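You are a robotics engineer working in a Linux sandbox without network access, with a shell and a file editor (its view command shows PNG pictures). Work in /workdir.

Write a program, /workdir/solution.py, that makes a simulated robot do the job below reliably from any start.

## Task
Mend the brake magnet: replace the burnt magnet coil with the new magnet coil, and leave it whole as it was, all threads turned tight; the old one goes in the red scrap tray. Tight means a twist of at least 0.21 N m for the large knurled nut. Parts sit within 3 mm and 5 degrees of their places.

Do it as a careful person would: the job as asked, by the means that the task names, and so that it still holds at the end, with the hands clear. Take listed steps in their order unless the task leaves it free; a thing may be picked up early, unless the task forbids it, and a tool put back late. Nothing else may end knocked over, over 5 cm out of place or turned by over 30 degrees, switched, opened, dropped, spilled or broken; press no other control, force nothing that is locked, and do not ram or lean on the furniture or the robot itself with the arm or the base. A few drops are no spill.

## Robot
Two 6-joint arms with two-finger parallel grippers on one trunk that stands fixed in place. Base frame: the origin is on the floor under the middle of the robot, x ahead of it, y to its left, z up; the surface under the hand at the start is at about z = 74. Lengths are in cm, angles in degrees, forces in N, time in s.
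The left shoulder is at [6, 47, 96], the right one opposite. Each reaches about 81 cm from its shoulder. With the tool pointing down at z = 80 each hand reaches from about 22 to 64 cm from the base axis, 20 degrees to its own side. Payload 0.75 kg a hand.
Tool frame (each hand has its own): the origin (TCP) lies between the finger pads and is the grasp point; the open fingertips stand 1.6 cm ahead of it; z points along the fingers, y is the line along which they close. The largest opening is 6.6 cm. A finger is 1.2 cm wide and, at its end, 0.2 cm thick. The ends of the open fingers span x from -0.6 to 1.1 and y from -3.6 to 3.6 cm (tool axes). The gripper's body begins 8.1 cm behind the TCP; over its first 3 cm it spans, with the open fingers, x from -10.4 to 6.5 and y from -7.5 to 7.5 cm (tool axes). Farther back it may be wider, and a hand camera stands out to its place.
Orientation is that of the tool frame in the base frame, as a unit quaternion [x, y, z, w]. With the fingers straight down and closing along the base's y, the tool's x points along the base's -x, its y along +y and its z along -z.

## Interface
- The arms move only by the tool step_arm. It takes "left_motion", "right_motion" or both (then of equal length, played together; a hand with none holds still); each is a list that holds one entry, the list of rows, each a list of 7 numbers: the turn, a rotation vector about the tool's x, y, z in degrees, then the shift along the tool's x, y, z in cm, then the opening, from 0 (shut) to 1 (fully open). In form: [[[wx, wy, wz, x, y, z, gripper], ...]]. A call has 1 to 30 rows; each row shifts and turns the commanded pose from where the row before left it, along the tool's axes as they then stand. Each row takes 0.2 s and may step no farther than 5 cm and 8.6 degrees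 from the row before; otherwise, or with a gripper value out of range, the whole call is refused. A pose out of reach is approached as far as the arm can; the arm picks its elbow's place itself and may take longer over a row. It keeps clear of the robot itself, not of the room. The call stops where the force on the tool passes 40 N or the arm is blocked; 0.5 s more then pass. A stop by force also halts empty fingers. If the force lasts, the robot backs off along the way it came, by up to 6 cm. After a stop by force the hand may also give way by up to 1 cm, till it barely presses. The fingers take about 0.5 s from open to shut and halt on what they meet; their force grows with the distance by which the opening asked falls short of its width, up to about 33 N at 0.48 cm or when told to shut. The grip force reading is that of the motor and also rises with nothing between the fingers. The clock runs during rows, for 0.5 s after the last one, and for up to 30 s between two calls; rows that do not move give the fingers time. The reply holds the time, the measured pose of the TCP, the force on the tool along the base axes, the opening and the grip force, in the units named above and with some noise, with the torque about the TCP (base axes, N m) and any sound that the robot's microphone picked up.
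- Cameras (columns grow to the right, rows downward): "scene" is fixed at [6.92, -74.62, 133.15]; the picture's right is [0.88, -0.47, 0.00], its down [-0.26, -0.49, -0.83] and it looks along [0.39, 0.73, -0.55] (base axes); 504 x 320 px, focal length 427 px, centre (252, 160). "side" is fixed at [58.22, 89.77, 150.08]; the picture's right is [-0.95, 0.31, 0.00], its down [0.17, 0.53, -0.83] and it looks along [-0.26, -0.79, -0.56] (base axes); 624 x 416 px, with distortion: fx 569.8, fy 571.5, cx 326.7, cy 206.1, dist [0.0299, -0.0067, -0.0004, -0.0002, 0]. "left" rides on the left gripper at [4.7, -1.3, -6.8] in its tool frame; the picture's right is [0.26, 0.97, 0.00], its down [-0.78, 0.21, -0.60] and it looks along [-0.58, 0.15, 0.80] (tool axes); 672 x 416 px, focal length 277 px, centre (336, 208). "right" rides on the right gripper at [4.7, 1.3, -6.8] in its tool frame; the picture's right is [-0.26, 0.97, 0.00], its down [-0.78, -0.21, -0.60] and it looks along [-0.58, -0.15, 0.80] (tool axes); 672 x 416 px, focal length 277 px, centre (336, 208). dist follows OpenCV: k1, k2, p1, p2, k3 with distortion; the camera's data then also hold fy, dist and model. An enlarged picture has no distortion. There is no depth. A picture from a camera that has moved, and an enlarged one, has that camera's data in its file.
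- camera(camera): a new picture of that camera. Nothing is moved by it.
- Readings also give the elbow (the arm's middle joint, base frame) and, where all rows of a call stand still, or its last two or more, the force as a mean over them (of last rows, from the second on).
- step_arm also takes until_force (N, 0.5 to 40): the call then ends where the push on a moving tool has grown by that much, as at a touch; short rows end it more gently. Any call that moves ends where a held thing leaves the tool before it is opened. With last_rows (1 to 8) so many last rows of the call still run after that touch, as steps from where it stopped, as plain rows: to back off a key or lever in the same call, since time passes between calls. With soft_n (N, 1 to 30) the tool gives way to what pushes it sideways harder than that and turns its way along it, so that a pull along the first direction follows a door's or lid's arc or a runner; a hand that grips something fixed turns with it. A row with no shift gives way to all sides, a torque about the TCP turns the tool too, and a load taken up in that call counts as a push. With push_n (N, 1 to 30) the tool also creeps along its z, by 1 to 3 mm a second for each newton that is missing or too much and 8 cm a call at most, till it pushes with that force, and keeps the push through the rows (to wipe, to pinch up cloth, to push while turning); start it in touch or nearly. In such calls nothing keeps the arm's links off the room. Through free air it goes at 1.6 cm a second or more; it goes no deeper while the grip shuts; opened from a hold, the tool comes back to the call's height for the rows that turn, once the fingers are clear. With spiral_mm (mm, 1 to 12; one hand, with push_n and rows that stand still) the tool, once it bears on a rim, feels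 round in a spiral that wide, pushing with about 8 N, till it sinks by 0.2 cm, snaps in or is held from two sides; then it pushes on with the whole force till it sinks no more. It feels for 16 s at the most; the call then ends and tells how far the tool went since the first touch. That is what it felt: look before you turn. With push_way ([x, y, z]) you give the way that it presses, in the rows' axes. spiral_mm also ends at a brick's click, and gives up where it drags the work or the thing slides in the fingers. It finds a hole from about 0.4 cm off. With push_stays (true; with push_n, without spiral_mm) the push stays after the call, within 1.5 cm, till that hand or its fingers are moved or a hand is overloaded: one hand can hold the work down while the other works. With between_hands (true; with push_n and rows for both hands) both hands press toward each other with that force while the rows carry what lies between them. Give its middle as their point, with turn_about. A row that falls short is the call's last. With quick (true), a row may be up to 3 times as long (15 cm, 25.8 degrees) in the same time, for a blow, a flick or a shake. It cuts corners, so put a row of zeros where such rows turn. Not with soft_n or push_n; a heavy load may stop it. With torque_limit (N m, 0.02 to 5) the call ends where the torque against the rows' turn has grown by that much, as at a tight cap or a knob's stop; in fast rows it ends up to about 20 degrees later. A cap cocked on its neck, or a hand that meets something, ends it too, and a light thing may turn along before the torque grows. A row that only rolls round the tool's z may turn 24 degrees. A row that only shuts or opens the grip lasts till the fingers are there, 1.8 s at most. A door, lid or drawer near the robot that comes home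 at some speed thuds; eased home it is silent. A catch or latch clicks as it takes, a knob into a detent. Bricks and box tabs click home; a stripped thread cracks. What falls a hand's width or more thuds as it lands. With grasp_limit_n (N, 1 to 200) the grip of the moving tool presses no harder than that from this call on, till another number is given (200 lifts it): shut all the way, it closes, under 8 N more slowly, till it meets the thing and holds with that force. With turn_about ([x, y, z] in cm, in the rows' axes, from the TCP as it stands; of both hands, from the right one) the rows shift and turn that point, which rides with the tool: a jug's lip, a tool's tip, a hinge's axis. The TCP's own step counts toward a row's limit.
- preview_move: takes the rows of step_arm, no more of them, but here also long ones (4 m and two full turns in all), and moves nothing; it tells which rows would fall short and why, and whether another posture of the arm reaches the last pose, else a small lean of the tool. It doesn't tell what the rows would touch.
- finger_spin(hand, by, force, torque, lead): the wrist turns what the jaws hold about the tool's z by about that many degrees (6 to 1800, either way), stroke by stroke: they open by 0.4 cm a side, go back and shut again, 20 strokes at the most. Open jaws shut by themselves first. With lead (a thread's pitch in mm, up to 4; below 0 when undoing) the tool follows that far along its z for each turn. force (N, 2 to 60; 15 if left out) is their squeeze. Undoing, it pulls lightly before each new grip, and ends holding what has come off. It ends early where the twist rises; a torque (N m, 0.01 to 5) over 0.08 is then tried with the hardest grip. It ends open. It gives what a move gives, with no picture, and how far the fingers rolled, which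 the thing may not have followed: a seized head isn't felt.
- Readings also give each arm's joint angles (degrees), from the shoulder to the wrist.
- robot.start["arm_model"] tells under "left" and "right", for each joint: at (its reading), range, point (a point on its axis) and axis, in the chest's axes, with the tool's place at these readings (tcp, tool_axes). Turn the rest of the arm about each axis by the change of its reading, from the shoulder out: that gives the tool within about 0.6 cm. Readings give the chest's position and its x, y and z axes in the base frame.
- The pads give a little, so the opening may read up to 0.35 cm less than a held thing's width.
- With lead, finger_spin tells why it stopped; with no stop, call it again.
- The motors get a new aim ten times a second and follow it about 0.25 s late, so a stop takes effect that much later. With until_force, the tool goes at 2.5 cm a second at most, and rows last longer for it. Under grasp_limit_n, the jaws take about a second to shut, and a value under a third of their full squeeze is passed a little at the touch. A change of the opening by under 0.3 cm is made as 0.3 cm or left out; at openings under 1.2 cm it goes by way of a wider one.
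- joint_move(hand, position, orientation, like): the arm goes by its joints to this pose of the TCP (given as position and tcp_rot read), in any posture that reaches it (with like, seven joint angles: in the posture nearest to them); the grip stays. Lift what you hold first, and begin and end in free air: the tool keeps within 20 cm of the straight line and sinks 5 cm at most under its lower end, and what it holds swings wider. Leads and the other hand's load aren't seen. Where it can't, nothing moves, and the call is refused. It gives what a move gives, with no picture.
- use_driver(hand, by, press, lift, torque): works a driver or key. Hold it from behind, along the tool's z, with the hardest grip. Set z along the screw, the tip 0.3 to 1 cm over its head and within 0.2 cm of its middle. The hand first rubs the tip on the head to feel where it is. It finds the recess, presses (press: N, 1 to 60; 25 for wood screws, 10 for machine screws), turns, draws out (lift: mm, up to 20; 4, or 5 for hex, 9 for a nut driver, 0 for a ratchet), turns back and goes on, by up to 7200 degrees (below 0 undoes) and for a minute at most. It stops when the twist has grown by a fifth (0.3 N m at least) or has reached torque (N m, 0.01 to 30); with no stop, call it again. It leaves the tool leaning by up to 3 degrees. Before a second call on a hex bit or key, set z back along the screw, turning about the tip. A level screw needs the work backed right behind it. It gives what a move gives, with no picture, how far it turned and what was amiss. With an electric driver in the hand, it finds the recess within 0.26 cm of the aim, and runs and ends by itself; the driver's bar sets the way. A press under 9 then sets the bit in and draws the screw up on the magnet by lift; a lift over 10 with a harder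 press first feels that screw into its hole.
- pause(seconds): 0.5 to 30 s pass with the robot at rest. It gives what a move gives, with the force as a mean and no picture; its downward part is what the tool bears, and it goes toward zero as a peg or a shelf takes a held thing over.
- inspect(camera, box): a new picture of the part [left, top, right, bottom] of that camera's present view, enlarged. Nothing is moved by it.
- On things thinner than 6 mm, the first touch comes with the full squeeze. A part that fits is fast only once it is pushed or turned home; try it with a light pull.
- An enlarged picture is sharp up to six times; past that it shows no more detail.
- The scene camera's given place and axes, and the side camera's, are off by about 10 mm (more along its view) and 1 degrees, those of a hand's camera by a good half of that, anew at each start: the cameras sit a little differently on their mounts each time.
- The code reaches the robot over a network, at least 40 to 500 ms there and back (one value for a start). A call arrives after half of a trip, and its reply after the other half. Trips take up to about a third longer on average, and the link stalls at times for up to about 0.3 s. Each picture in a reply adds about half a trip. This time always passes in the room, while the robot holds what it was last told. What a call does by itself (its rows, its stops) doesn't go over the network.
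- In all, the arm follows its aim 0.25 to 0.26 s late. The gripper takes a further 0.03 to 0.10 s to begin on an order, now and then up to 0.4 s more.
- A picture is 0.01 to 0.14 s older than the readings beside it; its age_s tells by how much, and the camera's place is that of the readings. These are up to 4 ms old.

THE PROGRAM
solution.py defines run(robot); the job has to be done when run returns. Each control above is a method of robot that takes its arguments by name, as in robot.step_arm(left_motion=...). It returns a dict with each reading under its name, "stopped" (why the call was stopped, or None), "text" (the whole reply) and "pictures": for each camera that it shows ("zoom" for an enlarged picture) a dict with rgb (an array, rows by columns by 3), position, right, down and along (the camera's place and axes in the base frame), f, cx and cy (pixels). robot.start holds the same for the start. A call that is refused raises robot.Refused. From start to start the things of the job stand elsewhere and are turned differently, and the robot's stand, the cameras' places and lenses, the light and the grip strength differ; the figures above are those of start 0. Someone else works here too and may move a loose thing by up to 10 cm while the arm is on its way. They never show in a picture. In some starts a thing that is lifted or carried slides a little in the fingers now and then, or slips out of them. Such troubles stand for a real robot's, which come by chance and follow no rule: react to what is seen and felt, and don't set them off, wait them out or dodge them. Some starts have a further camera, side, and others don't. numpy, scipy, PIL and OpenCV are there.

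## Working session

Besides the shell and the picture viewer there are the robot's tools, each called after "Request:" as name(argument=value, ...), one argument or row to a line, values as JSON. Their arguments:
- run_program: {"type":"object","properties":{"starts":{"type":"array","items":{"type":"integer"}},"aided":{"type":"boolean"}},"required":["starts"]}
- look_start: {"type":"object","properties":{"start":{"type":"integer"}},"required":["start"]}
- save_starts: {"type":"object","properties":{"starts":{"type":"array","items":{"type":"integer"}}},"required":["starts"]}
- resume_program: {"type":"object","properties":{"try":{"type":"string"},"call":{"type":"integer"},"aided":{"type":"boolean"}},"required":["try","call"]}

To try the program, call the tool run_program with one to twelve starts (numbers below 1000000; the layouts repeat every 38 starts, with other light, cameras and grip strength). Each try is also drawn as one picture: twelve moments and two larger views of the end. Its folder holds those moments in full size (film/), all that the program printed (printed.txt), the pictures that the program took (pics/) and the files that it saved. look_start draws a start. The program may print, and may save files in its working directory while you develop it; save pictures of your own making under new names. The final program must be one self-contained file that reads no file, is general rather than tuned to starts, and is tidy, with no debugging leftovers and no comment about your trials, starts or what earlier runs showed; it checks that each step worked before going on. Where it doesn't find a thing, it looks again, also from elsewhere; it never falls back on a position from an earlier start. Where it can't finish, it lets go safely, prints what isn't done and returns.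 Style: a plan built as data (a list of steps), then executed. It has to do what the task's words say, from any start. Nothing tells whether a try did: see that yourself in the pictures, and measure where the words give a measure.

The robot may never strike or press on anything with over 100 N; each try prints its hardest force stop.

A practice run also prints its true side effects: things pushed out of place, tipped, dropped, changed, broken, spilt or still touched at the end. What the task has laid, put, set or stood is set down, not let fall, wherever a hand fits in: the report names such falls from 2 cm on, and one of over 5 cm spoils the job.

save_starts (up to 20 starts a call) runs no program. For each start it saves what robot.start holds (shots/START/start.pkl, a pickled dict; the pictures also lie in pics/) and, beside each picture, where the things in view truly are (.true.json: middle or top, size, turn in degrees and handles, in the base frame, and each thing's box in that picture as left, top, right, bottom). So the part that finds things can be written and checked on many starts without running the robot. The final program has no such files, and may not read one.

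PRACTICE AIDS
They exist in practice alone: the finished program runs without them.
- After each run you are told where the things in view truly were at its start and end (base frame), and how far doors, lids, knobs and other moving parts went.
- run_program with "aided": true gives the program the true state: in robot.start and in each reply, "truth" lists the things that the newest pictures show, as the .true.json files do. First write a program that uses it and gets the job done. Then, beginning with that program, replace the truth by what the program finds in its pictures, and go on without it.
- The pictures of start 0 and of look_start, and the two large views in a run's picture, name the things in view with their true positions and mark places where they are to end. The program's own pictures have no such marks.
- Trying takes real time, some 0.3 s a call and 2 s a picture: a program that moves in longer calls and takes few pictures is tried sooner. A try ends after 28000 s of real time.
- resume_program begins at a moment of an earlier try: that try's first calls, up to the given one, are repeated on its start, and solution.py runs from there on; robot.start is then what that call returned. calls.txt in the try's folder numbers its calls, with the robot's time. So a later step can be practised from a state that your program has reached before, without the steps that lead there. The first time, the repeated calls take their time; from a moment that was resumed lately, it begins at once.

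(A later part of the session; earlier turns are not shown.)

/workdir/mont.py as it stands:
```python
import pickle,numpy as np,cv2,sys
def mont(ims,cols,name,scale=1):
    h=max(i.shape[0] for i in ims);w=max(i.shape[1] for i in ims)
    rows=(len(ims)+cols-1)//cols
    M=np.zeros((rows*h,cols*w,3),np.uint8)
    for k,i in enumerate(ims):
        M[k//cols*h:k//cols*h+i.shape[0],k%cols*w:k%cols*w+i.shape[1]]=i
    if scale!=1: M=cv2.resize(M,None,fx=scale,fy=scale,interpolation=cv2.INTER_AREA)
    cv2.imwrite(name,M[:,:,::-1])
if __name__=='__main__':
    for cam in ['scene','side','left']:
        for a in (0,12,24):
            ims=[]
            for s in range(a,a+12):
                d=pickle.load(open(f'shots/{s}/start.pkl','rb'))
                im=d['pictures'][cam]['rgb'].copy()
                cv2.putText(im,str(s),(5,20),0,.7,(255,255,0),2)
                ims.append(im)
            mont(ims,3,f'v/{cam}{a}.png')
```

```bash
cd /workdir && cat src/e_view.py
```

```text
# ---------------------------------------------------------------- finding things on the bench

CELL = 0.5
GRID = np.stack(np.mgrid[8:80:CELL, -60:60:CELL], -1)


class View:
    """A hand camera's picture, with the arm's posture at the time."""

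    def __init__(self, arm, picture):
        self.arm, self.picture, self.joints = arm, picture, arm.joints
        self.hiding = [(arm.held.shapes, inv(arm.mount) @ arm.hold)] if arm.held else []
        if arm.bench_colour is None:
            pixels, shown = self.level(0)
            colours = picture.colours(pixels[shown & (abs(GRID - (40, 0)) < (14, 45)).all(-1).ravel()])
            blueness = colours[:, 1] - colours[:, 0]
            arm.bench_colour = np.median(colours[blueness > np.percentile(blueness, 90) - 0.15], 0)

    def camera(self, change=0):
        return self.arm.forward(self.joints + self.arm.offsets + change) @ self.arm.mount

    def level(self, height):
        """The pixels of the grid's cells at a height over the bench, and which of them are in view."""
        cells = GRID.reshape(-1, 2)
        points = moved(inv(self.camera()), np.c_[cells, np.full(len(cells), BENCH_Z + height)])
        pixels = self.picture.project(points)
        return pixels, self.picture.shows(pixels) & (points[:, 2] > 1)

    def likeness(self, pixels, colour):
        off = (self.picture.colours(pixels) - self.arm.bench_colour - colour[0]) / colour[1]
        return np.exp(-(off ** 2).sum(1) / 2)

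    def from_above(self, colour, height=0.0):
        """A map of where a colour shows, were it at that height."""
        pixels, shown = self.level(height)
        return (shown * self.likeness(pixels, colour)).reshape(GRID.shape[:2])

    def candidates(self, part, lift):
        """Places where a ring of the part's colour and size shows: (score, x and y)."""
        inner, outer, height = part.face
        likeness = self.from_above(part.colour, lift + height)
        distance = np.hypot(*np.mgrid[-8:8.1:CELL, -8:8.1:CELL])
        rings = [(distance >= a) & (distance < b) for a, b in ((0, 0.7 * inner), (inner, outer), (outer + 0.4, outer + 1.5))]
        bore, face, around = (cv2.filter2D(likeness, -1, ring / max(ring.sum(), 1)) for ring in rings)
        score = face * (1 - 0.8 * bore) * (1 - 0.6 * around)
        peaks = (score == ndimage.maximum_filter(score, int(3 * outer / CELL))) & (score > 0.15)
        return zip(score[peaks], GRID[peaks])

    def fit_standing(self, stack, near, spread):
        """Fits parts that stand on each other near a pose, and the arm's offsets with them.

        stack lists (part, height); spread is that of the place and of the yaw.
        """
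        def where(x):
            return spun(upright(*(near[:2, 3] + x[6:8]), near[2, 3], yaw_of(near)), x[8])

        covariance = np.diag(np.r_[[0.06 * DEG] * 3, [0.15 * DEG] * 3, spread[0], spread[0], spread[1], 0.04] ** 2)
        covariance[:6, :6] += self.arm.offsets_covariance
        fit = Fit(self.picture, lambda x: inv(self.camera(x[:6])) @ lifted(where(x), x[9]), covariance,
                  [(part.shapes, pose((0, 0, lift))) for part, lift in stack], self.hiding).solve()
        fit.pose = where(fit.x)
        fit.merit = fit.match * (fit.points > 40 and self.shows_colour(*stack[-1], fit.place(fit.x)))
        return fit

    def fit_loose(self, part, near, spread, others=()):
        """Fits all of a part's pose near one in the camera's frame; spread is along and about its axes."""
        fit = Fit(self.picture, lambda x: near @ pose(x[:3], x[3:]), np.diag(np.square(spread)),
                  [(part.shapes, np.eye(4))], others).solve()
        fit.pose = fit.place(fit.x)
        fit.merit = fit.match * (fit.points > 30 and self.shows_colour(part, 0, fit.pose, others))
        return fit

    def shows_colour(self, part, lift, place, others=None):
        inner, outer, height = part.face
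        ring = [([rim(0.35 * inner + 0.65 * outer, lift + height)], np.eye(4))]
        pixels = visible_edges(self.picture, place, ring, self.hiding if others is None else others)[1]
        return len(pixels) < 8 or np.percentile(self.likeness(pixels, part.colour), 65) > 0.15

    def search(self, stack, place):
        """The best fit of a stack of parts near a place, however it is turned."""
        yaws = [0] if stack[0][0].round else np.arange(12) * np.pi / 6
        return max((self.fit_standing(stack, upright(*place, BENCH_Z, yaw), (1.5, 10 * DEG)) for yaw in yaws),
                   key=lambda fit: fit.merit)

    def adopt(self, fit):
        """Takes over the arm's offsets from a fit of standing parts; returns their pose."""
        self.arm.offsets, self.arm.offsets_covariance = self.arm.offsets + fit.x[:6], fit.covariance[:6, :6]
        return fit.pose


SURE, LIKELY = 0.55, 0.4  # shares of a part's edges that must be found: anywhere, or where it is expected


class Bench:
    """What room there is on the bench, from views that show its bare top."""

    def __init__(self, views, known):
        bare = np.max([view.from_above(BENCH_COLOUR) for view in views], 0) > 0.3
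        patches, _ = ndimage.label(ndimage.binary_opening(ndimage.binary_closing(bare), iterations=2))
        sizes = np.bincount(patches.ravel())
        bare = (patches > 0) & (sizes[patches] > sizes[1:].max() / 5)
        top = np.zeros(bare.shape, np.uint8)
        cv2.fillConvexPoly(top, cv2.convexHull(cv2.findNonZero(bare.astype(np.uint8))), 1)
        self.inset = ndimage.distance_transform_edt(np.pad(top, 1), CELL)[1:-1, 1:-1]
        for x, y, radius, _ in known:
            bare |= norm(GRID - (x, y), axis=-1) < radius + 1.5
        # Whatever else hides the top is taken to rise steeply from its outline.
        depth = ndimage.distance_transform_edt(~bare, CELL)
        hidden = (~bare & (self.inset > 2))[::2, ::2]
        self.clutter = np.c_[GRID[::2, ::2][hidden], np.full(hidden.sum(), 0.5), 2 + 2.7 * depth[::2, ::2][hidden]]

    def room(self, tool, known):
        """The least gap between the open hand and anything on the bench."""
        x, y, radius, height = np.vstack([self.clutter, known]).T
        px, py, pz = moved(tool, HAND_HULL).T[:, :, None]
        return np.maximum(np.hypot(px - x, py - y) - radius, pz - BENCH_Z - height).min()

    def free_spot(self, known, shoulders, near):
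        """A roomy place on the bench within reach from the shoulders."""
        cells, inset = GRID[::2, ::2].reshape(-1, 2), self.inset[::2, ::2].ravel()
        usable = (inset > 5.5) & (norm(cells, axis=1) > 26)
        cells, inset = cells[usable], inset[usable]
        x, y, radius, height = np.vstack([self.clutter, known]).T
        gap = (np.hypot(cells[:, :1] - x, cells[:, 1:] - y) - radius - np.clip(height - 3, 0, 6) / 2).min(1)
        score = np.minimum(gap, 9) + np.minimum(gap, 4) + 0.4 * np.minimum(inset, 9) - 0.05 * norm(cells - near, axis=1)
        for shoulder in shoulders:
            distance = norm(cells - shoulder[:2], axis=1)
            score -= 0.4 * np.maximum(distance - 56, 0) + 5 * np.maximum(distance - 65, 0) + np.maximum(30 - distance, 0)
        score[gap < 3.5] = -np.inf
        if score.max(initial=-np.inf) == -np.inf:
            raise Trouble("there is no free place on the bench")
        return upright(*cells[score.argmax()], BENCH_Z)
```

```bash
cd /workdir && cat src/f_job.py
```

```text
# ---------------------------------------------------------------- the job

BENCH = "bench"
LOOKOUTS = [(27, 34, 106, 0), (32, 9, 108, 3), (38, 22, 107, 8), (21, 10, 104, 0), (42, 2, 108, 0), (36, 40, 106, 5)]
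LEANS = np.array([0, 7, 14, 22, 30]) * DEG  # a part drawn along the stud by a hand that leans much would bind
DETOUR = 12  # the effort that a stop on the bench is worth
STROKE = 310 * DEG
TIGHT = 0.36  # N m; well over what is asked, as the reading holds some friction


class Job:
    def __init__(self, robot):
        self.arms = []
        self.arms += [Arm(robot, name, self.arms) for name in ("left", "right")]
        self.arms.sort(key=lambda arm: arm.side * arm.tool[1, 3])
        self.active = None
        self.at = {}  # poses of the things that stand on their own
        self.seated = [BURNT_COIL, PLATE, NUT]  # on the frame, from the bottom up
        self.bench = None

    # ------------------------------------------------------------ where things are

    def base_of(self, part):
        return FRAME if part in self.seated else part

    def stack(self, base):
        return [(base, 0.0)] + [(part, part.seat) for part in self.seated if base is FRAME]

    def pose_of(self, part):
        return lifted(self.at[FRAME], part.seat) if part in self.seated else self.at[part]

    def discs(self, *without):
        return np.reshape([(*moved(at, (x, 0, 0))[:2], radius, height) for part, at in self.at.items()
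                           if part not in without for x, radius, height in part.discs], (-1, 4))

    def outline(self, part, at):
        """Points round a part, to enlarge a picture on."""
        return moved(at, [(x + a * min(radius, 6.5), b * min(radius, 6.5), z) for x, radius, height in part.discs
                          for a, b in ((1, 0), (0, 1), (-1, 0), (0, -1)) for z in (0, height)])

    def lookout(self, arm, index):
        x, y, z, lean = LOOKOUTS[index]
        return tool_pose((x, y * arm.side, z), 0, lean * DEG)

    def use(self, arm):
        """Clears the other arm out of the way."""
        if self.active not in (None, arm):
            self.withdraw()
        self.active = arm

    def confirm(self, view, base, spread):
        """Tells whether the view shows a thing where it is expected, and refines its pose."""
        fit = view.fit_standing(self.stack(base), self.at[base], spread)
        if fit.merit > LIKELY:
            self.at[base] = view.adopt(fit)
        return fit.merit > LIKELY

    def spot(self, views, base):
        """Tells whether one of the views shows a thing anywhere, and takes its pose."""
        stack = self.stack(base)
        leads = [(score, view, place) for view in views for score, place in view.candidates(*stack[-1])]
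        for _, view, place in sorted(leads, key=lambda lead: -lead[0])[:3]:
            fit = view.search(stack, place)
            if fit.merit > SURE:
                self.at[base] = view.adopt(fit)
                return True
        return False

    def survey(self):
        """Looks over the bench with both hands, calibrating them on the things of the job."""
        views = []
        for index in (0, 1):
            for arm in self.arms:
                self.use(arm)
                arm.travel(self.lookout(arm, index))
                views.append(arm.look())
        for base in (FRAME, TRAY, NEW_COIL):
            if not self.spot(views, base):
                self.find(base)
            if base is FRAME:
                self.inspect_frame()
            for view in views[::-1]:
                self.confirm(view, base, (0.7, 3 * DEG))
        self.bench = Bench(views, self.discs())

    def inspect_frame(self):
        """Makes sure from close by how the frame is turned."""
        arm = min(self.arms, key=lambda arm: norm(arm.shoulder - self.at[FRAME][:3, 3]))
        yaw = arm.bearing(tool_pose(self.at[FRAME][:3, 3], 0))
        self.use(arm)
        arm.travel(tool_pose((*(self.at[FRAME][:2, 3] - 4 * heading(yaw)), BENCH_Z + 21), yaw))
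        if not self.spot([arm.look()], FRAME):
            self.find(FRAME)

    def find(self, base):
        """Looks for a thing from one place after another."""
        for index in range(len(LOOKOUTS)):
            for arm in sorted(self.arms, key=lambda arm: arm is not self.active):
                self.use(arm)
                arm.travel(self.lookout(arm, index))
                if self.spot([arm.look()], base):
                    return
        raise Trouble(f"the {base.name} is nowhere to be seen")

    def approach(self, arm, base, tool):
        """Goes over a thing and looks at it; tells whether it is still there, else finds it anew."""
        self.use(arm)
        arm.travel(lifted(tool, max(4, BENCH_Z + 15 - tool[2, 3])) @ pose((1.5, 0, 0)))
        view = arm.look()
        self.check_hold(view)
        if self.confirm(view, base, (0.8, 3 * DEG)):
            return True
        if not self.spot([view], base):
            self.find(base)
        return False

    def sight(self, arm, base):
        """A close look at a thing under the hand, and at what the hand holds."""
        around = self.outline(base, self.at[base])
        view = arm.look(np.vstack([around, self.outline(arm.held, arm.tool @ arm.hold)]) if arm.held else around)
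        self.check_hold(view)
        if not self.confirm(view, base, (0.2, 1 * DEG)):
            raise Trouble(f"the {base.name} is not where it was")

    def check_hold(self, view):
        """Measures how the held part sits in the fingers."""
        arm, part = view.arm, view.arm.held
        if not part:
            return
        self.check_grip(arm)
        touch = pose(part.touch[0])
        for slack in (1, 3):
            near = inv(arm.mount) @ arm.hold @ touch
            spread = np.array([0.2, 0.05, 0.2, 0.6 * DEG, 2.5 * DEG, 0.6 * DEG]) * slack
            fit = view.fit_loose(part, near @ inv(touch), spread)
            if fit.merit > LIKELY:
                arm.hold, view.hiding = arm.mount @ fit.pose, [(part.shapes, fit.pose)]
                return
        raise Trouble(f"the {part.name} sits badly in the fingers")

    def check_grip(self, arm):
        if not arm.grips(arm.held):
            raise Trouble(f"the {arm.held.name} is not in the fingers")

    # ------------------------------------------------------------ planning a move

    def holds(self, part, on_frame):
        """The ways to hold a part, as its poses in the tool frame."""
        point, pad = part.touch
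        return [pose(pad) @ inv(tool_pose(point, flip, lean)) for flip in ([0] if part.round else [0, np.pi])
                for lean in LEANS[:(1 if part is NUT else 3) if on_frame else None]]

    def efforts(self, arm, part, holds, at, place, turns):
        """For each hold, the least effort to have the part at a pose, and the turn that gives it."""
        rise = STUD_TOP + 0.4 - part.seat if place is FRAME else 3
        known = self.discs(part, place)

        def effort(tool):
            stretch, twist = max(arm.stretch(tool), arm.stretch(lifted(tool, rise))), abs(arm.twist(tool))
            cramped = 0 if place is FRAME or stretch > 65 else max(0, 4 - self.bench.room(tool, known))
            return (1.5 * max(0, stretch - EASY_REACH) ** 2 + ((np.pi - tilt_of(tool)) / (12 * DEG)) ** 1.5
                    + twist / (60 * DEG) + 100 * (twist > STROKE / 2) + 3 * cramped)

        table = np.array([[effort(spun(at, turn * DEG) @ inv(hold)) for turn in turns] for hold in holds])
        return table.min(1), np.array(turns)[table.argmin(1)] * DEG

    def goal_at(self, part, place):
        return lifted(self.at[place], part.seat if place is FRAME else TRAY_FLOOR)

    def plan(self, part, place):
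        """The next leg of a part's way: (arm, hold, turn at its source, place, spot on the bench)."""
        source = FRAME if part in self.seated else BENCH
        holds = self.holds(part, FRAME in (source, place))
        turns = part.play if source is FRAME or not part.round else ANY_TURN
        takes = {arm: self.efforts(arm, part, holds, self.pose_of(part), source, turns) for arm in self.arms}
        taker = giver = min(self.arms, key=lambda arm: takes[arm][0].min())
        if place is not BENCH:
            puts = {arm: self.put_efforts(arm, part, holds, place, None)[0] for arm in self.arms}
            giver = min(self.arms, key=lambda arm: puts[arm].min())
            arm = min(self.arms, key=lambda arm: (takes[arm][0] + puts[arm]).min())
            both = takes[arm][0] + puts[arm]
            if both.min() < min(takes[taker][0].min(), DETOUR if source is BENCH else np.inf) + puts[giver].min() + DETOUR:
                return arm, holds[both.argmin()], takes[arm][1][both.argmin()], place, None
        holds = self.holds(part, source is FRAME)
        spot = self.bench.free_spot(self.discs(part), {taker: taker.shoulder, giver: giver.shoulder}.values(),
                                    self.at[FRAME][:2, 3])
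        efforts, turns = self.efforts(taker, part, holds, self.pose_of(part), source, turns)
        best = (efforts + self.put_efforts(taker, part, holds, BENCH, spot)[0]).argmin()
        return taker, holds[best], turns[best], BENCH, spot

    def put_efforts(self, arm, part, holds, place, spot):
        return self.efforts(arm, part, holds, spot if place is BENCH else self.goal_at(part, place), place,
                            part.play if place is FRAME else ANY_TURN)

    # ------------------------------------------------------------ taking and putting

    def take(self, arm, part, hold, turn):
        """Grips a part and lifts it clear; tells False where it first had to be found elsewhere."""
        def grasp(height=0.0):
            return lifted(spun(self.pose_of(part), turn), height) @ inv(hold)

        base = self.base_of(part)
        if not self.approach(arm, base, grasp()):
            return False
        arm.grip = min(1.0, (part.width + 1.7) / FULL_OPENING)
        arm.go(grasp(3))
        self.sight(arm, base)
        arm.settle(grasp(3), 0.25)
        if base is FRAME and part is NUT:
            self.unscrew(arm)
        else:
            if norm(arm.settle(grasp(), 0.1)) > 0.45:
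                raise Trouble(f"the fingers do not get round the {part.name}")
            arm.set_opening(0)
        arm.held, arm.hold = part, hold
        self.check_grip(arm)
        start = arm.tool
        rise = max(1, BENCH_Z + STUD_TOP + 1.2 - (start @ hold)[2, 3]) if base is FRAME else 2
        if base is FRAME:
            self.seated.remove(part)
        self.at.pop(part, None)
        arm.go(*(lifted(start, height) for height in np.linspace(0.3, rise, 4)), pace=1, learn=False)
        arm.settle(lifted(start, rise), 0.5, tries=2)
        self.check_grip(arm)
        return True

    def put(self, arm, part, place, spot):
        """Brings the held part to its place, lets go and checks that it is there."""
        def goal(height=0.0):
            at = spot if place is BENCH else self.goal_at(part, place)
            return lifted(spun(at, turn), height) @ inv(arm.hold)

        for _ in range(3):
            turn = self.put_efforts(arm, part, [arm.hold], place, spot)[1][0]
            if place is BENCH or self.approach(arm, place, goal(STUD_TOP - part.seat if place is FRAME else 0)):
                break
        else:
            raise Trouble(f"the {place.name} does not stay in its place")
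        if place is FRAME:
            self.mount(arm, part, turn)
        else:
            arm.travel(goal(3.5))
            self.check_hold(arm.look(self.outline(part, arm.tool @ arm.hold)))
            arm.settle(goal(0.7), 0.3)
            if not self.lower(arm, goal(), 0.3, wriggle=()):
                raise Trouble(f"something lies under the {part.name}")
            self.at[part] = upright(*(arm.tool @ arm.hold)[:2, 3], (goal() @ arm.hold)[2, 3], yaw_of(arm.tool @ arm.hold))
        self.release(arm)
        if place is FRAME:
            self.check_seat(arm, part)
        else:
            self.sight(arm, part)

    def lower(self, arm, goal, within, wriggle=(0.12, 0.22, 0.32)):
        """Lowers the held part till it is as deep as the goal, feeling round where it catches."""
        def short():
            return (arm.tool @ arm.hold)[2, 3] - (goal @ arm.hold)[2, 3] > within

        arm.go(lifted(goal, -0.2), pace=0.6, learn=False)
        if short():
            arm.go(lifted(goal, -0.45), learn=False)
        for radius in wriggle:
            if short():
                at = lifted(goal, -0.4 - radius) @ arm.hold
                arm.go(*(pose((*radius * heading(angle), 0)) @ spun(at, 10 * DEG * radius * np.sin(1.5 * angle))
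                         @ inv(arm.hold) for angle in np.arange(16) * np.pi / 4), lifted(goal, -0.3), learn=False)
        self.check_grip(arm)
        return not short()

    def release(self, arm):
        if arm.held:
            arm.set_opening(arm.held.width + 1.7)
        arm.held = None
        arm.go(lifted(arm.tool, 2.5), lifted(arm.tool, 5.5), pace=1.5)

    def mount(self, arm, part, turn):
        """Lines the held part up over the stud and brings it home."""
        def goal(height):
            return lifted(spun(self.at[FRAME], turn), height) @ inv(arm.hold)

        arm.go(goal(STUD_TOP + 1.2))
        if part is NUT:
            twist = arm.twist(arm.tool)
            arm.roll(-STROKE / 2 - twist, 0)
            turn += STROKE / 2 + twist
        for _ in range(4):
            arm.settle(goal(STUD_TOP + 0.8), 0.2)
            self.sight(arm, FRAME)
            arm.settle(goal(STUD_TOP + 0.25), 0.05)
            if part is NUT:
                if self.screw_on(arm, goal(STUD_TOP)):
                    break
            elif all(self.lower(arm, goal(depth), 0.18) for depth in np.linspace(STUD_TOP - 0.35, part.seat, 3 if part is PLATE else 5)):
                break
            arm.go(lifted(arm.tool, 0.5), goal(STUD_TOP + 0.8), pace=1, learn=False)
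        else:
            raise Trouble(f"the {part.name} does not go onto the stud")
        self.seated.append(part)

    def check_seat(self, arm, part):
        view = arm.look(self.outline(FRAME, self.at[FRAME]))
        if not self.confirm(view, FRAME, (0.2, 1 * DEG)):
            raise Trouble(f"the {part.name} is not on the frame")
        fit = view.fit_loose(part, inv(view.camera()) @ self.pose_of(part), [0.08, 0.08, 0.4, 3 * DEG, 3 * DEG, 2 * DEG])
        if fit.merit < LIKELY or norm(fit.x[:3]) > 0.3 or norm(fit.x[3:]) > 5 * DEG:
            raise Trouble(f"the {part.name} does not sit right")

    # ------------------------------------------------------------ the thread

    def regrip(self, arm, height, twist):
        """Opens, rolls to a twist and centres on the nut, whose underside is at that height."""
        arm.roll(twist - arm.twist(arm.tool), NUT.width + 1.3)
        position = moved(self.at[FRAME], np.add(NUT.touch[0], (0, 0, height)))
        miss = arm.settle(tool_pose(position, yaw_of(arm.tool) + np.pi), 0.15)
        if norm(miss[:2]) > 0.4 or miss[2] > 0.7:
            raise Trouble("the fingers do not get round the nut")

    def comes_off(self, arm):
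        """Pulls lightly on the nut, and farther where it seems to follow."""
        start = arm.tool
        for pull, least in ((0.7, 0.35), (1.5, 0.95)):
            arm.go(lifted(start, pull), learn=False)
            if arm.tool[2, 3] - start[2, 3] < least:
                arm.go(start, learn=False)
                return False
        return True

    def unscrew(self, arm):
        height = NUT.seat
        for _ in range(16):
            self.regrip(arm, height, STROKE / 2)
            arm.roll(-STROKE, 0)
            if not arm.grips(NUT):
                raise Trouble("the nut is not in the fingers")
            height = min(height + PITCH * STROKE / (2 * np.pi), STUD_TOP)
            if height > STUD_TOP - 0.15 and self.comes_off(arm):
                return
        raise Trouble("the nut does not come off")

    def screw_on(self, arm, goal):
        """Starts the nut on its thread and turns it tight; tells False where the thread didn't take."""
        arm.go(lifted(goal, -0.35), pace=0.6, learn=False)
        arm.roll(STROKE, 0)
        if self.comes_off(arm):
            arm.roll(-STROKE, 0)
            return False
        height = STUD_TOP - 0.1
        for _ in range(16):
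            height = max(height - PITCH * STROKE / (2 * np.pi), NUT.seat)
            self.regrip(arm, height - 0.05, -STROKE / 2)
            if arm.roll(STROKE - 60 * DEG * (height < NUT.seat + 0.1), 0, torque_limit=0.16):
                break
        for _ in range(12):
            if arm.twist(arm.tool) > STROKE / 2:
                self.regrip(arm, NUT.seat, 0)
            arm.roll(5 * DEG, 0)
            arm.play([STILL] * 4)
            if arm.torque > TIGHT:
                return True
        raise Trouble("the nut does not get tight")

    # ------------------------------------------------------------ steps

    def move(self, part, place):
        troubled = False
        for _ in range(10):
            try:
                if troubled:
                    self.recover(part)
                troubled = False
                arm, hold, turn, stop, spot = self.plan(part, place)
                if self.take(arm, part, hold, turn):
                    self.put(arm, part, stop, spot)
                    if stop is place:
                        return
            except Trouble as trouble:
                print(f"Trying again, because {trouble}")
                troubled = True
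        raise Trouble(f"the {part.name} did not get to its place")

    def recover(self, part):
        """Sets the part down if it is still in the fingers; else lets go and finds it anew."""
        arm = self.active
        if arm.held and arm.grips(part):
            self.put(arm, part, BENCH, self.bench.free_spot(self.discs(), [arm.shoulder], arm.tool[:2, 3]))
            return
        self.release(arm)
        arm.travel(lifted(arm.tool, max(0, BENCH_Z + 24 - arm.tool[2, 3])))
        view = arm.look()
        if not self.spot([view], self.base_of(part)):
            self.find(self.base_of(part))

    def withdraw(self):
        rest = self.lookout(self.active, 0)
        if norm(self.active.tool[:3, 3] - rest[:3, 3]) > 4:
            self.active.travel(rest)


PLAN = [
    ("look over the bench", Job.survey),
    ("take off the nut", Job.move, NUT, BENCH),
    ("take off the yoke plate", Job.move, PLATE, BENCH),
    ("put the burnt coil in the scrap tray", Job.move, BURNT_COIL, TRAY),
    ("fit the new coil", Job.move, NEW_COIL, FRAME),
    ("refit the yoke plate", Job.move, PLATE, FRAME),
    ("screw the nut on tight", Job.move, NUT, FRAME),
    ("take the hands clear", Job.withdraw),
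]


def run(robot):
    job = Job(robot)
    for index, (title, action, *arguments) in enumerate(PLAN):
        try:
            action(job, *arguments)
        except Trouble as trouble:
            print(f"Stopped, because {trouble}. Not done: " + "; ".join(step[0] for step in PLAN[index:]))
            return
        print("Done:", title)
```

```bash
cd /workdir && cat src/y_dev.py && cat rp.py lib.py && ls runs
```

```text
# ---------------------------------------------------------------- dev wrapper
import pickle as _pickle, traceback as _tb, builtins as _bi
np.set_printoptions(precision=2, suppress=True, linewidth=200, sign=' ')
RESUME = globals().get('RESUME')
_quiet = [False]; _key = []
def print(*a, **k):
    if not _quiet[0]:
        _bi.print(*a, **k); t = ' '.join(map(str, a))
        if t.startswith(('Trying', 'Stopped', '   [', '   REF')) or 'twists' in t: _key.append(t)
class _Logger:
    def __init__(s, robot):
        s._r = robot; s.Refused = robot.Refused; s.old = []
        s.start = robot.start
        if RESUME:
            s.old = _pickle.load(open(f'/workdir/runs/{RESUME[0]}/log.pkl', 'rb'))[:RESUME[1] + 1]; s.start = s.old[0][2]; _quiet[0] = True
        s.log = [('start', {}, s.start)]; s.truth = {t['name']: t for t in s.start.get('truth', [])}
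    def __getattr__(s, name):
        def call(**k):
            if len(s.log) < len(s.old):
                n, _, r = s.old[len(s.log)]
                assert n == name, f'replay diverged at {len(s.log)}: {n} vs {name}'
                s.log.append(s.old[len(s.log)]); s.truth.update({t['name']: t for t in r.get('truth', [])})
                _quiet[0] = len(s.log) < len(s.old)
                if 'refused' in r: raise s.Refused(r['refused'])
                return r
            try: r = getattr(s._r, name)(**k)
            except s.Refused as e:
                s.log.append((name, k, {'refused': str(e)})); print('   REFUSED', name, e); raise
            s.log.append((name, k, r)); s.truth.update({t['name']: t for t in r.get('truth', [])})
            extra = [l for l in r.get('text', '').split('\n') if not l.startswith(('time:', 'stops so far', 'left_', 'right_', 'chest', 'left joints', 'right joints', 'taken')) and 'it has an f' not in l]
            if extra or r.get('stopped'): print(f'   [{len(s.log)-1} {name} t={r.get("time")}]', (r.get('stopped') or '')[:90], [e[:150] for e in extra if e != r.get('stopped')])
            return r
        return call
_L = [None]
_NAMES = {'magnet frame': 'brake magnet frame', 'scrap tray': 'red scrap tray', 'knurled nut': 'large knurled nut', 'yoke plate': 'yoke plate', 'new coil': 'new magnet coil', 'burnt coil': 'burnt magnet coil'}
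def _now():
    lg = _L[0]; return f'{len(lg.log)-1}@{next((e[2]["time"] for e in lg.log[::-1] if "time" in e[2]), 0):.0f}'
def _hook(cls, name, text):
    f = getattr(cls, name, None)
    if f is None: return
    def g(*a, **k):
        try: r = f(*a, **k)
        except Trouble as e:
            if not getattr(e, 'said', 0): e.said = 1; print(_now(), '!!', name, e)
            raise
        t = text(r, *a)
        if t: print(_now(), name, t)
        return r
    setattr(cls, name, g)
def _rel(j, a):
    if not a.held: return ''
    m = inv(j.at[FRAME]) @ a.tool @ a.hold
    return f'rel {m[:3,3]} tilt {tilt_of(m)/DEG:.1f} yaw {yaw_of(m)/DEG:.1f}'
def _true(p):
    t = _L[0].truth.get(_NAMES[p.name]); return f'T{t["centre"]} {t["yaw"]} {t["tilt"]}' if t else ''
if 'Job' in globals():
    _fit = [None]
    _solve = Fit.solve
    def _s(f): _fit[0] = f; return _solve(f)
    Fit.solve = _s
    _m = lambda: f'm{_fit[0].match:.2f}/{getattr(_fit[0], "merit", -1):.2f}/{_fit[0].points}'
    _hook(Job, 'confirm', lambda r, j, v, b, *a: f'{b.name} {v.arm.name[0]} {int(r)} {_m()} {j.at[b][:2,3]} {yaw_of(j.at[b])/DEG:.1f} {_true(b)}' if j.bench or not r else '')
    _hook(Job, 'spot', lambda r, j, v, b: f'{b.name} {r} ' + (f'{j.at[b][:2,3]} {yaw_of(j.at[b])/DEG:.1f} {_true(b)}' if r else ''))
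    _hook(Job, 'check_hold', lambda r, j, v: v.arm.held and f'{_m()} {v.arm.hold[:3,3]} {_fit[0].x[:3]} {_fit[0].x[3:]/DEG} {_rel(j, v.arm)} {_true(v.arm.held)}')
    _hook(Job, 'plan', lambda r, j, p, pl: f'===== {p.name} > {getattr(r[3], "name", r[3])} {r[0].name} lean {180-tilt_of(r[1])/DEG:.0f} turn {r[2]/DEG:.0f} {"" if r[4] is None else r[4][:2,3]}')
    _hook(Job, 'lower', lambda r, j, a, g, *x: f'{r} to {(g@a.hold)[2,3]-74:.2f} {_rel(j, a)}')
    _hook(Job, 'check_seat', lambda r, j, a, p: f'{_m()} {_fit[0].x[:3]} {_fit[0].x[3:]/DEG} {_true(p)}')
    _hook(Job, 'screw_on', lambda r, j, a, g: f'{r} twists ' + str(np.array([-e[2][a.name + '_ft_torque'][2] for e in _L[0].log[-13::2] if a.name + '_ft_torque' in e[2]])))
    _hook(Job, 'comes_off', lambda r, j, a: f'{r} z {a.tool[2,3]:.2f}')
    _hook(Arm, 'settle', lambda r, a, g, w, *x: f'{w} miss {r}' if w <= .05 or norm(r[:2]) > w or abs(r[2]) > w + .08 else '')
_run = run
def run(robot):
    lg = _L[0] = _Logger(robot)
    try: _run(lg)
    except Exception: _bi.print(_tb.format_exc()); _key.append('CRASH ' + _tb.format_exc()[-180:])
    finally:
        _pickle.dump(lg.log, open('log.pkl', 'wb'))
        _bi.print(' ' * 1200)
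        for l in _key[-6:]: _bi.print(l[:200])
"""offline replay: ns=replay(run[,src]) runs the run's solution (or src) against its log; ns['LOOKS'] = (index, arm copy, picture); ns['FITS'] = (index, fit)"""
import pickle,glob,copy,sys,numpy as np,cv2
from mont import mont
class End(BaseException): pass
def folder(run): return run if run.startswith('runs') else sorted(glob.glob(f'/workdir/runs/*{run}'))[-1]
def replay(run,src=None,quiet=True,upto=10**9):
    d=folder(run);log=pickle.load(open(d+'/log.pkl','rb'))[:upto+1]
    code=src or open(d+'/solution.py').read()
    code=code.split('# ---------------------------------------------------------------- dev wrapper')[0]
    ns={'__name__':'sol'}
    if quiet: ns['print']=lambda *a,**k:None
    exec(compile(code,'sol','exec'),ns)
    class R:
        class Refused(Exception): pass
        def __init__(s): s.start=log[0][2];s.i=0;s.truth={t['name']:t for t in s.start.get('truth',[])}
        def __getattr__(s,name):
            def call(**k):
                s.i+=1
                if s.i>=len(log): raise End()
                n,_,r=log[s.i]
                if n!=name: print('diverged at',s.i,n,name);raise End()
                s.truth.update({t['name']:t for t in r.get('truth',[])})
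                if 'refused' in r: raise s.Refused(r['refused'])
                return r
            return call
    r=R();ns['LOOKS']=[];ns['FITS']=[];ns['LOG']=log;ns['ROBOT']=r
    look=ns['Arm'].look
    def look2(a,*x,**k):
        p=look(a,*x,**k);ns['LOOKS'].append((r.i,copy.copy(a),p));return p
    ns['Arm'].look=look2
    solve=ns['Fit'].solve
    def solve2(f,*x,**k):
        o=solve(f,*x,**k);f.picture.edge_maps={};ns['FITS'].append((r.i,f));return o
    ns['Fit'].solve=solve2
    try: ns['run'](r)
    except End: pass
    return ns
def draw(ns,p,place,bodies,others=(),scale=1,text='',im=None,col=(0,255,0)):
    if im is None: im=cv2.resize(p.rgb,None,fx=scale,fy=scale,interpolation=cv2.INTER_CUBIC)
    _,px,_=ns['visible_edges'](p,place,bodies,others)
    for u in px: cv2.circle(im,tuple(np.round(((u+.5)*scale-.5)*8).astype(int).tolist()),6,col,-1,cv2.LINE_AA,3)
    cv2.putText(im,text,(4,20),0,.7,(255,255,0),2);return im
def drawfit(ns,i,f,scale=1): return draw(ns,f.picture,f.place(f.x),f.bodies,f.others,scale,f'{i} m{f.match:.2f} n{f.points}')
if __name__=='__main__':
    a=sys.argv;lo,hi=(int(a[2]),int(a[3])) if len(a)>3 else (1,10**9)
    ns=replay(a[1],upto=hi+1)
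    best={}
    for i,f in ns['FITS']:
        if lo<=i<=hi: best.setdefault(i,[]).append(f)
    ims=[]
    for i,fs in best.items():
        im=None;groups={}
        for f in fs:
            k=(id(f.picture),tuple(id(b[0]) for b in f.bodies))
            if k not in groups or f.match>groups[k].match: groups[k]=f
        pics={}
        for f,col in zip(groups.values(),[(0,255,0),(255,0,255),(0,255,255),(255,128,0)]*5): pics[id(f.picture)]=draw(ns,f.picture,f.place(f.x),f.bodies,f.others,1,'',pics.get(id(f.picture)),col)
        for k,im in pics.items():
            cv2.putText(im,f'{i} '+' '.join(f'{f.match:.2f}/{f.points}' for f in groups.values() if id(f.picture)==k),(4,20),0,.7,(255,255,0),2);ims.append(im)
    print(list(best));n=len(ims);cols=2 if n<=4 else 3 if n<=12 else 4
    mont(ims[:24],cols,'v/a.png',1 if n<=4 else .8 if n<=9 else .6)
import pickle,time,types,glob,sys,json
exec(''.join(open(f).read() for f in sorted(glob.glob('/workdir/src/[a-h]_*.py'))))
np.set_printoptions(precision=2,suppress=True,linewidth=220,sign=' ',floatmode='fixed')
def load(run):
    if not run.startswith('runs'): run=sorted(glob.glob(f'/workdir/runs/*{run}'))[-1]
    return pickle.load(open(run+'/log.pkl','rb'))
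003_start0
004_start3
005_start3
006_start14
006_start26
006_start3
007_start3
008_start3
009_start3
010_start3
011_start0
011_start1
011_start11
011_start17
011_start18
011_start2
011_start25
011_start34
011_start35
011_start36
011_start6
011_start9
012_start3
012_start35
013_start35
014_start3
014_start35
015_start35
016_start35
017_start3
017_start35
018_start0
018_start35
018_start6
018_start9
019_start9
020_start9
021_start35
022_start11
022_start17
022_start18
022_start25
022_start34
022_start6
023_start11
023_start17
023_start18
023_start25
023_start34
023_start6
```

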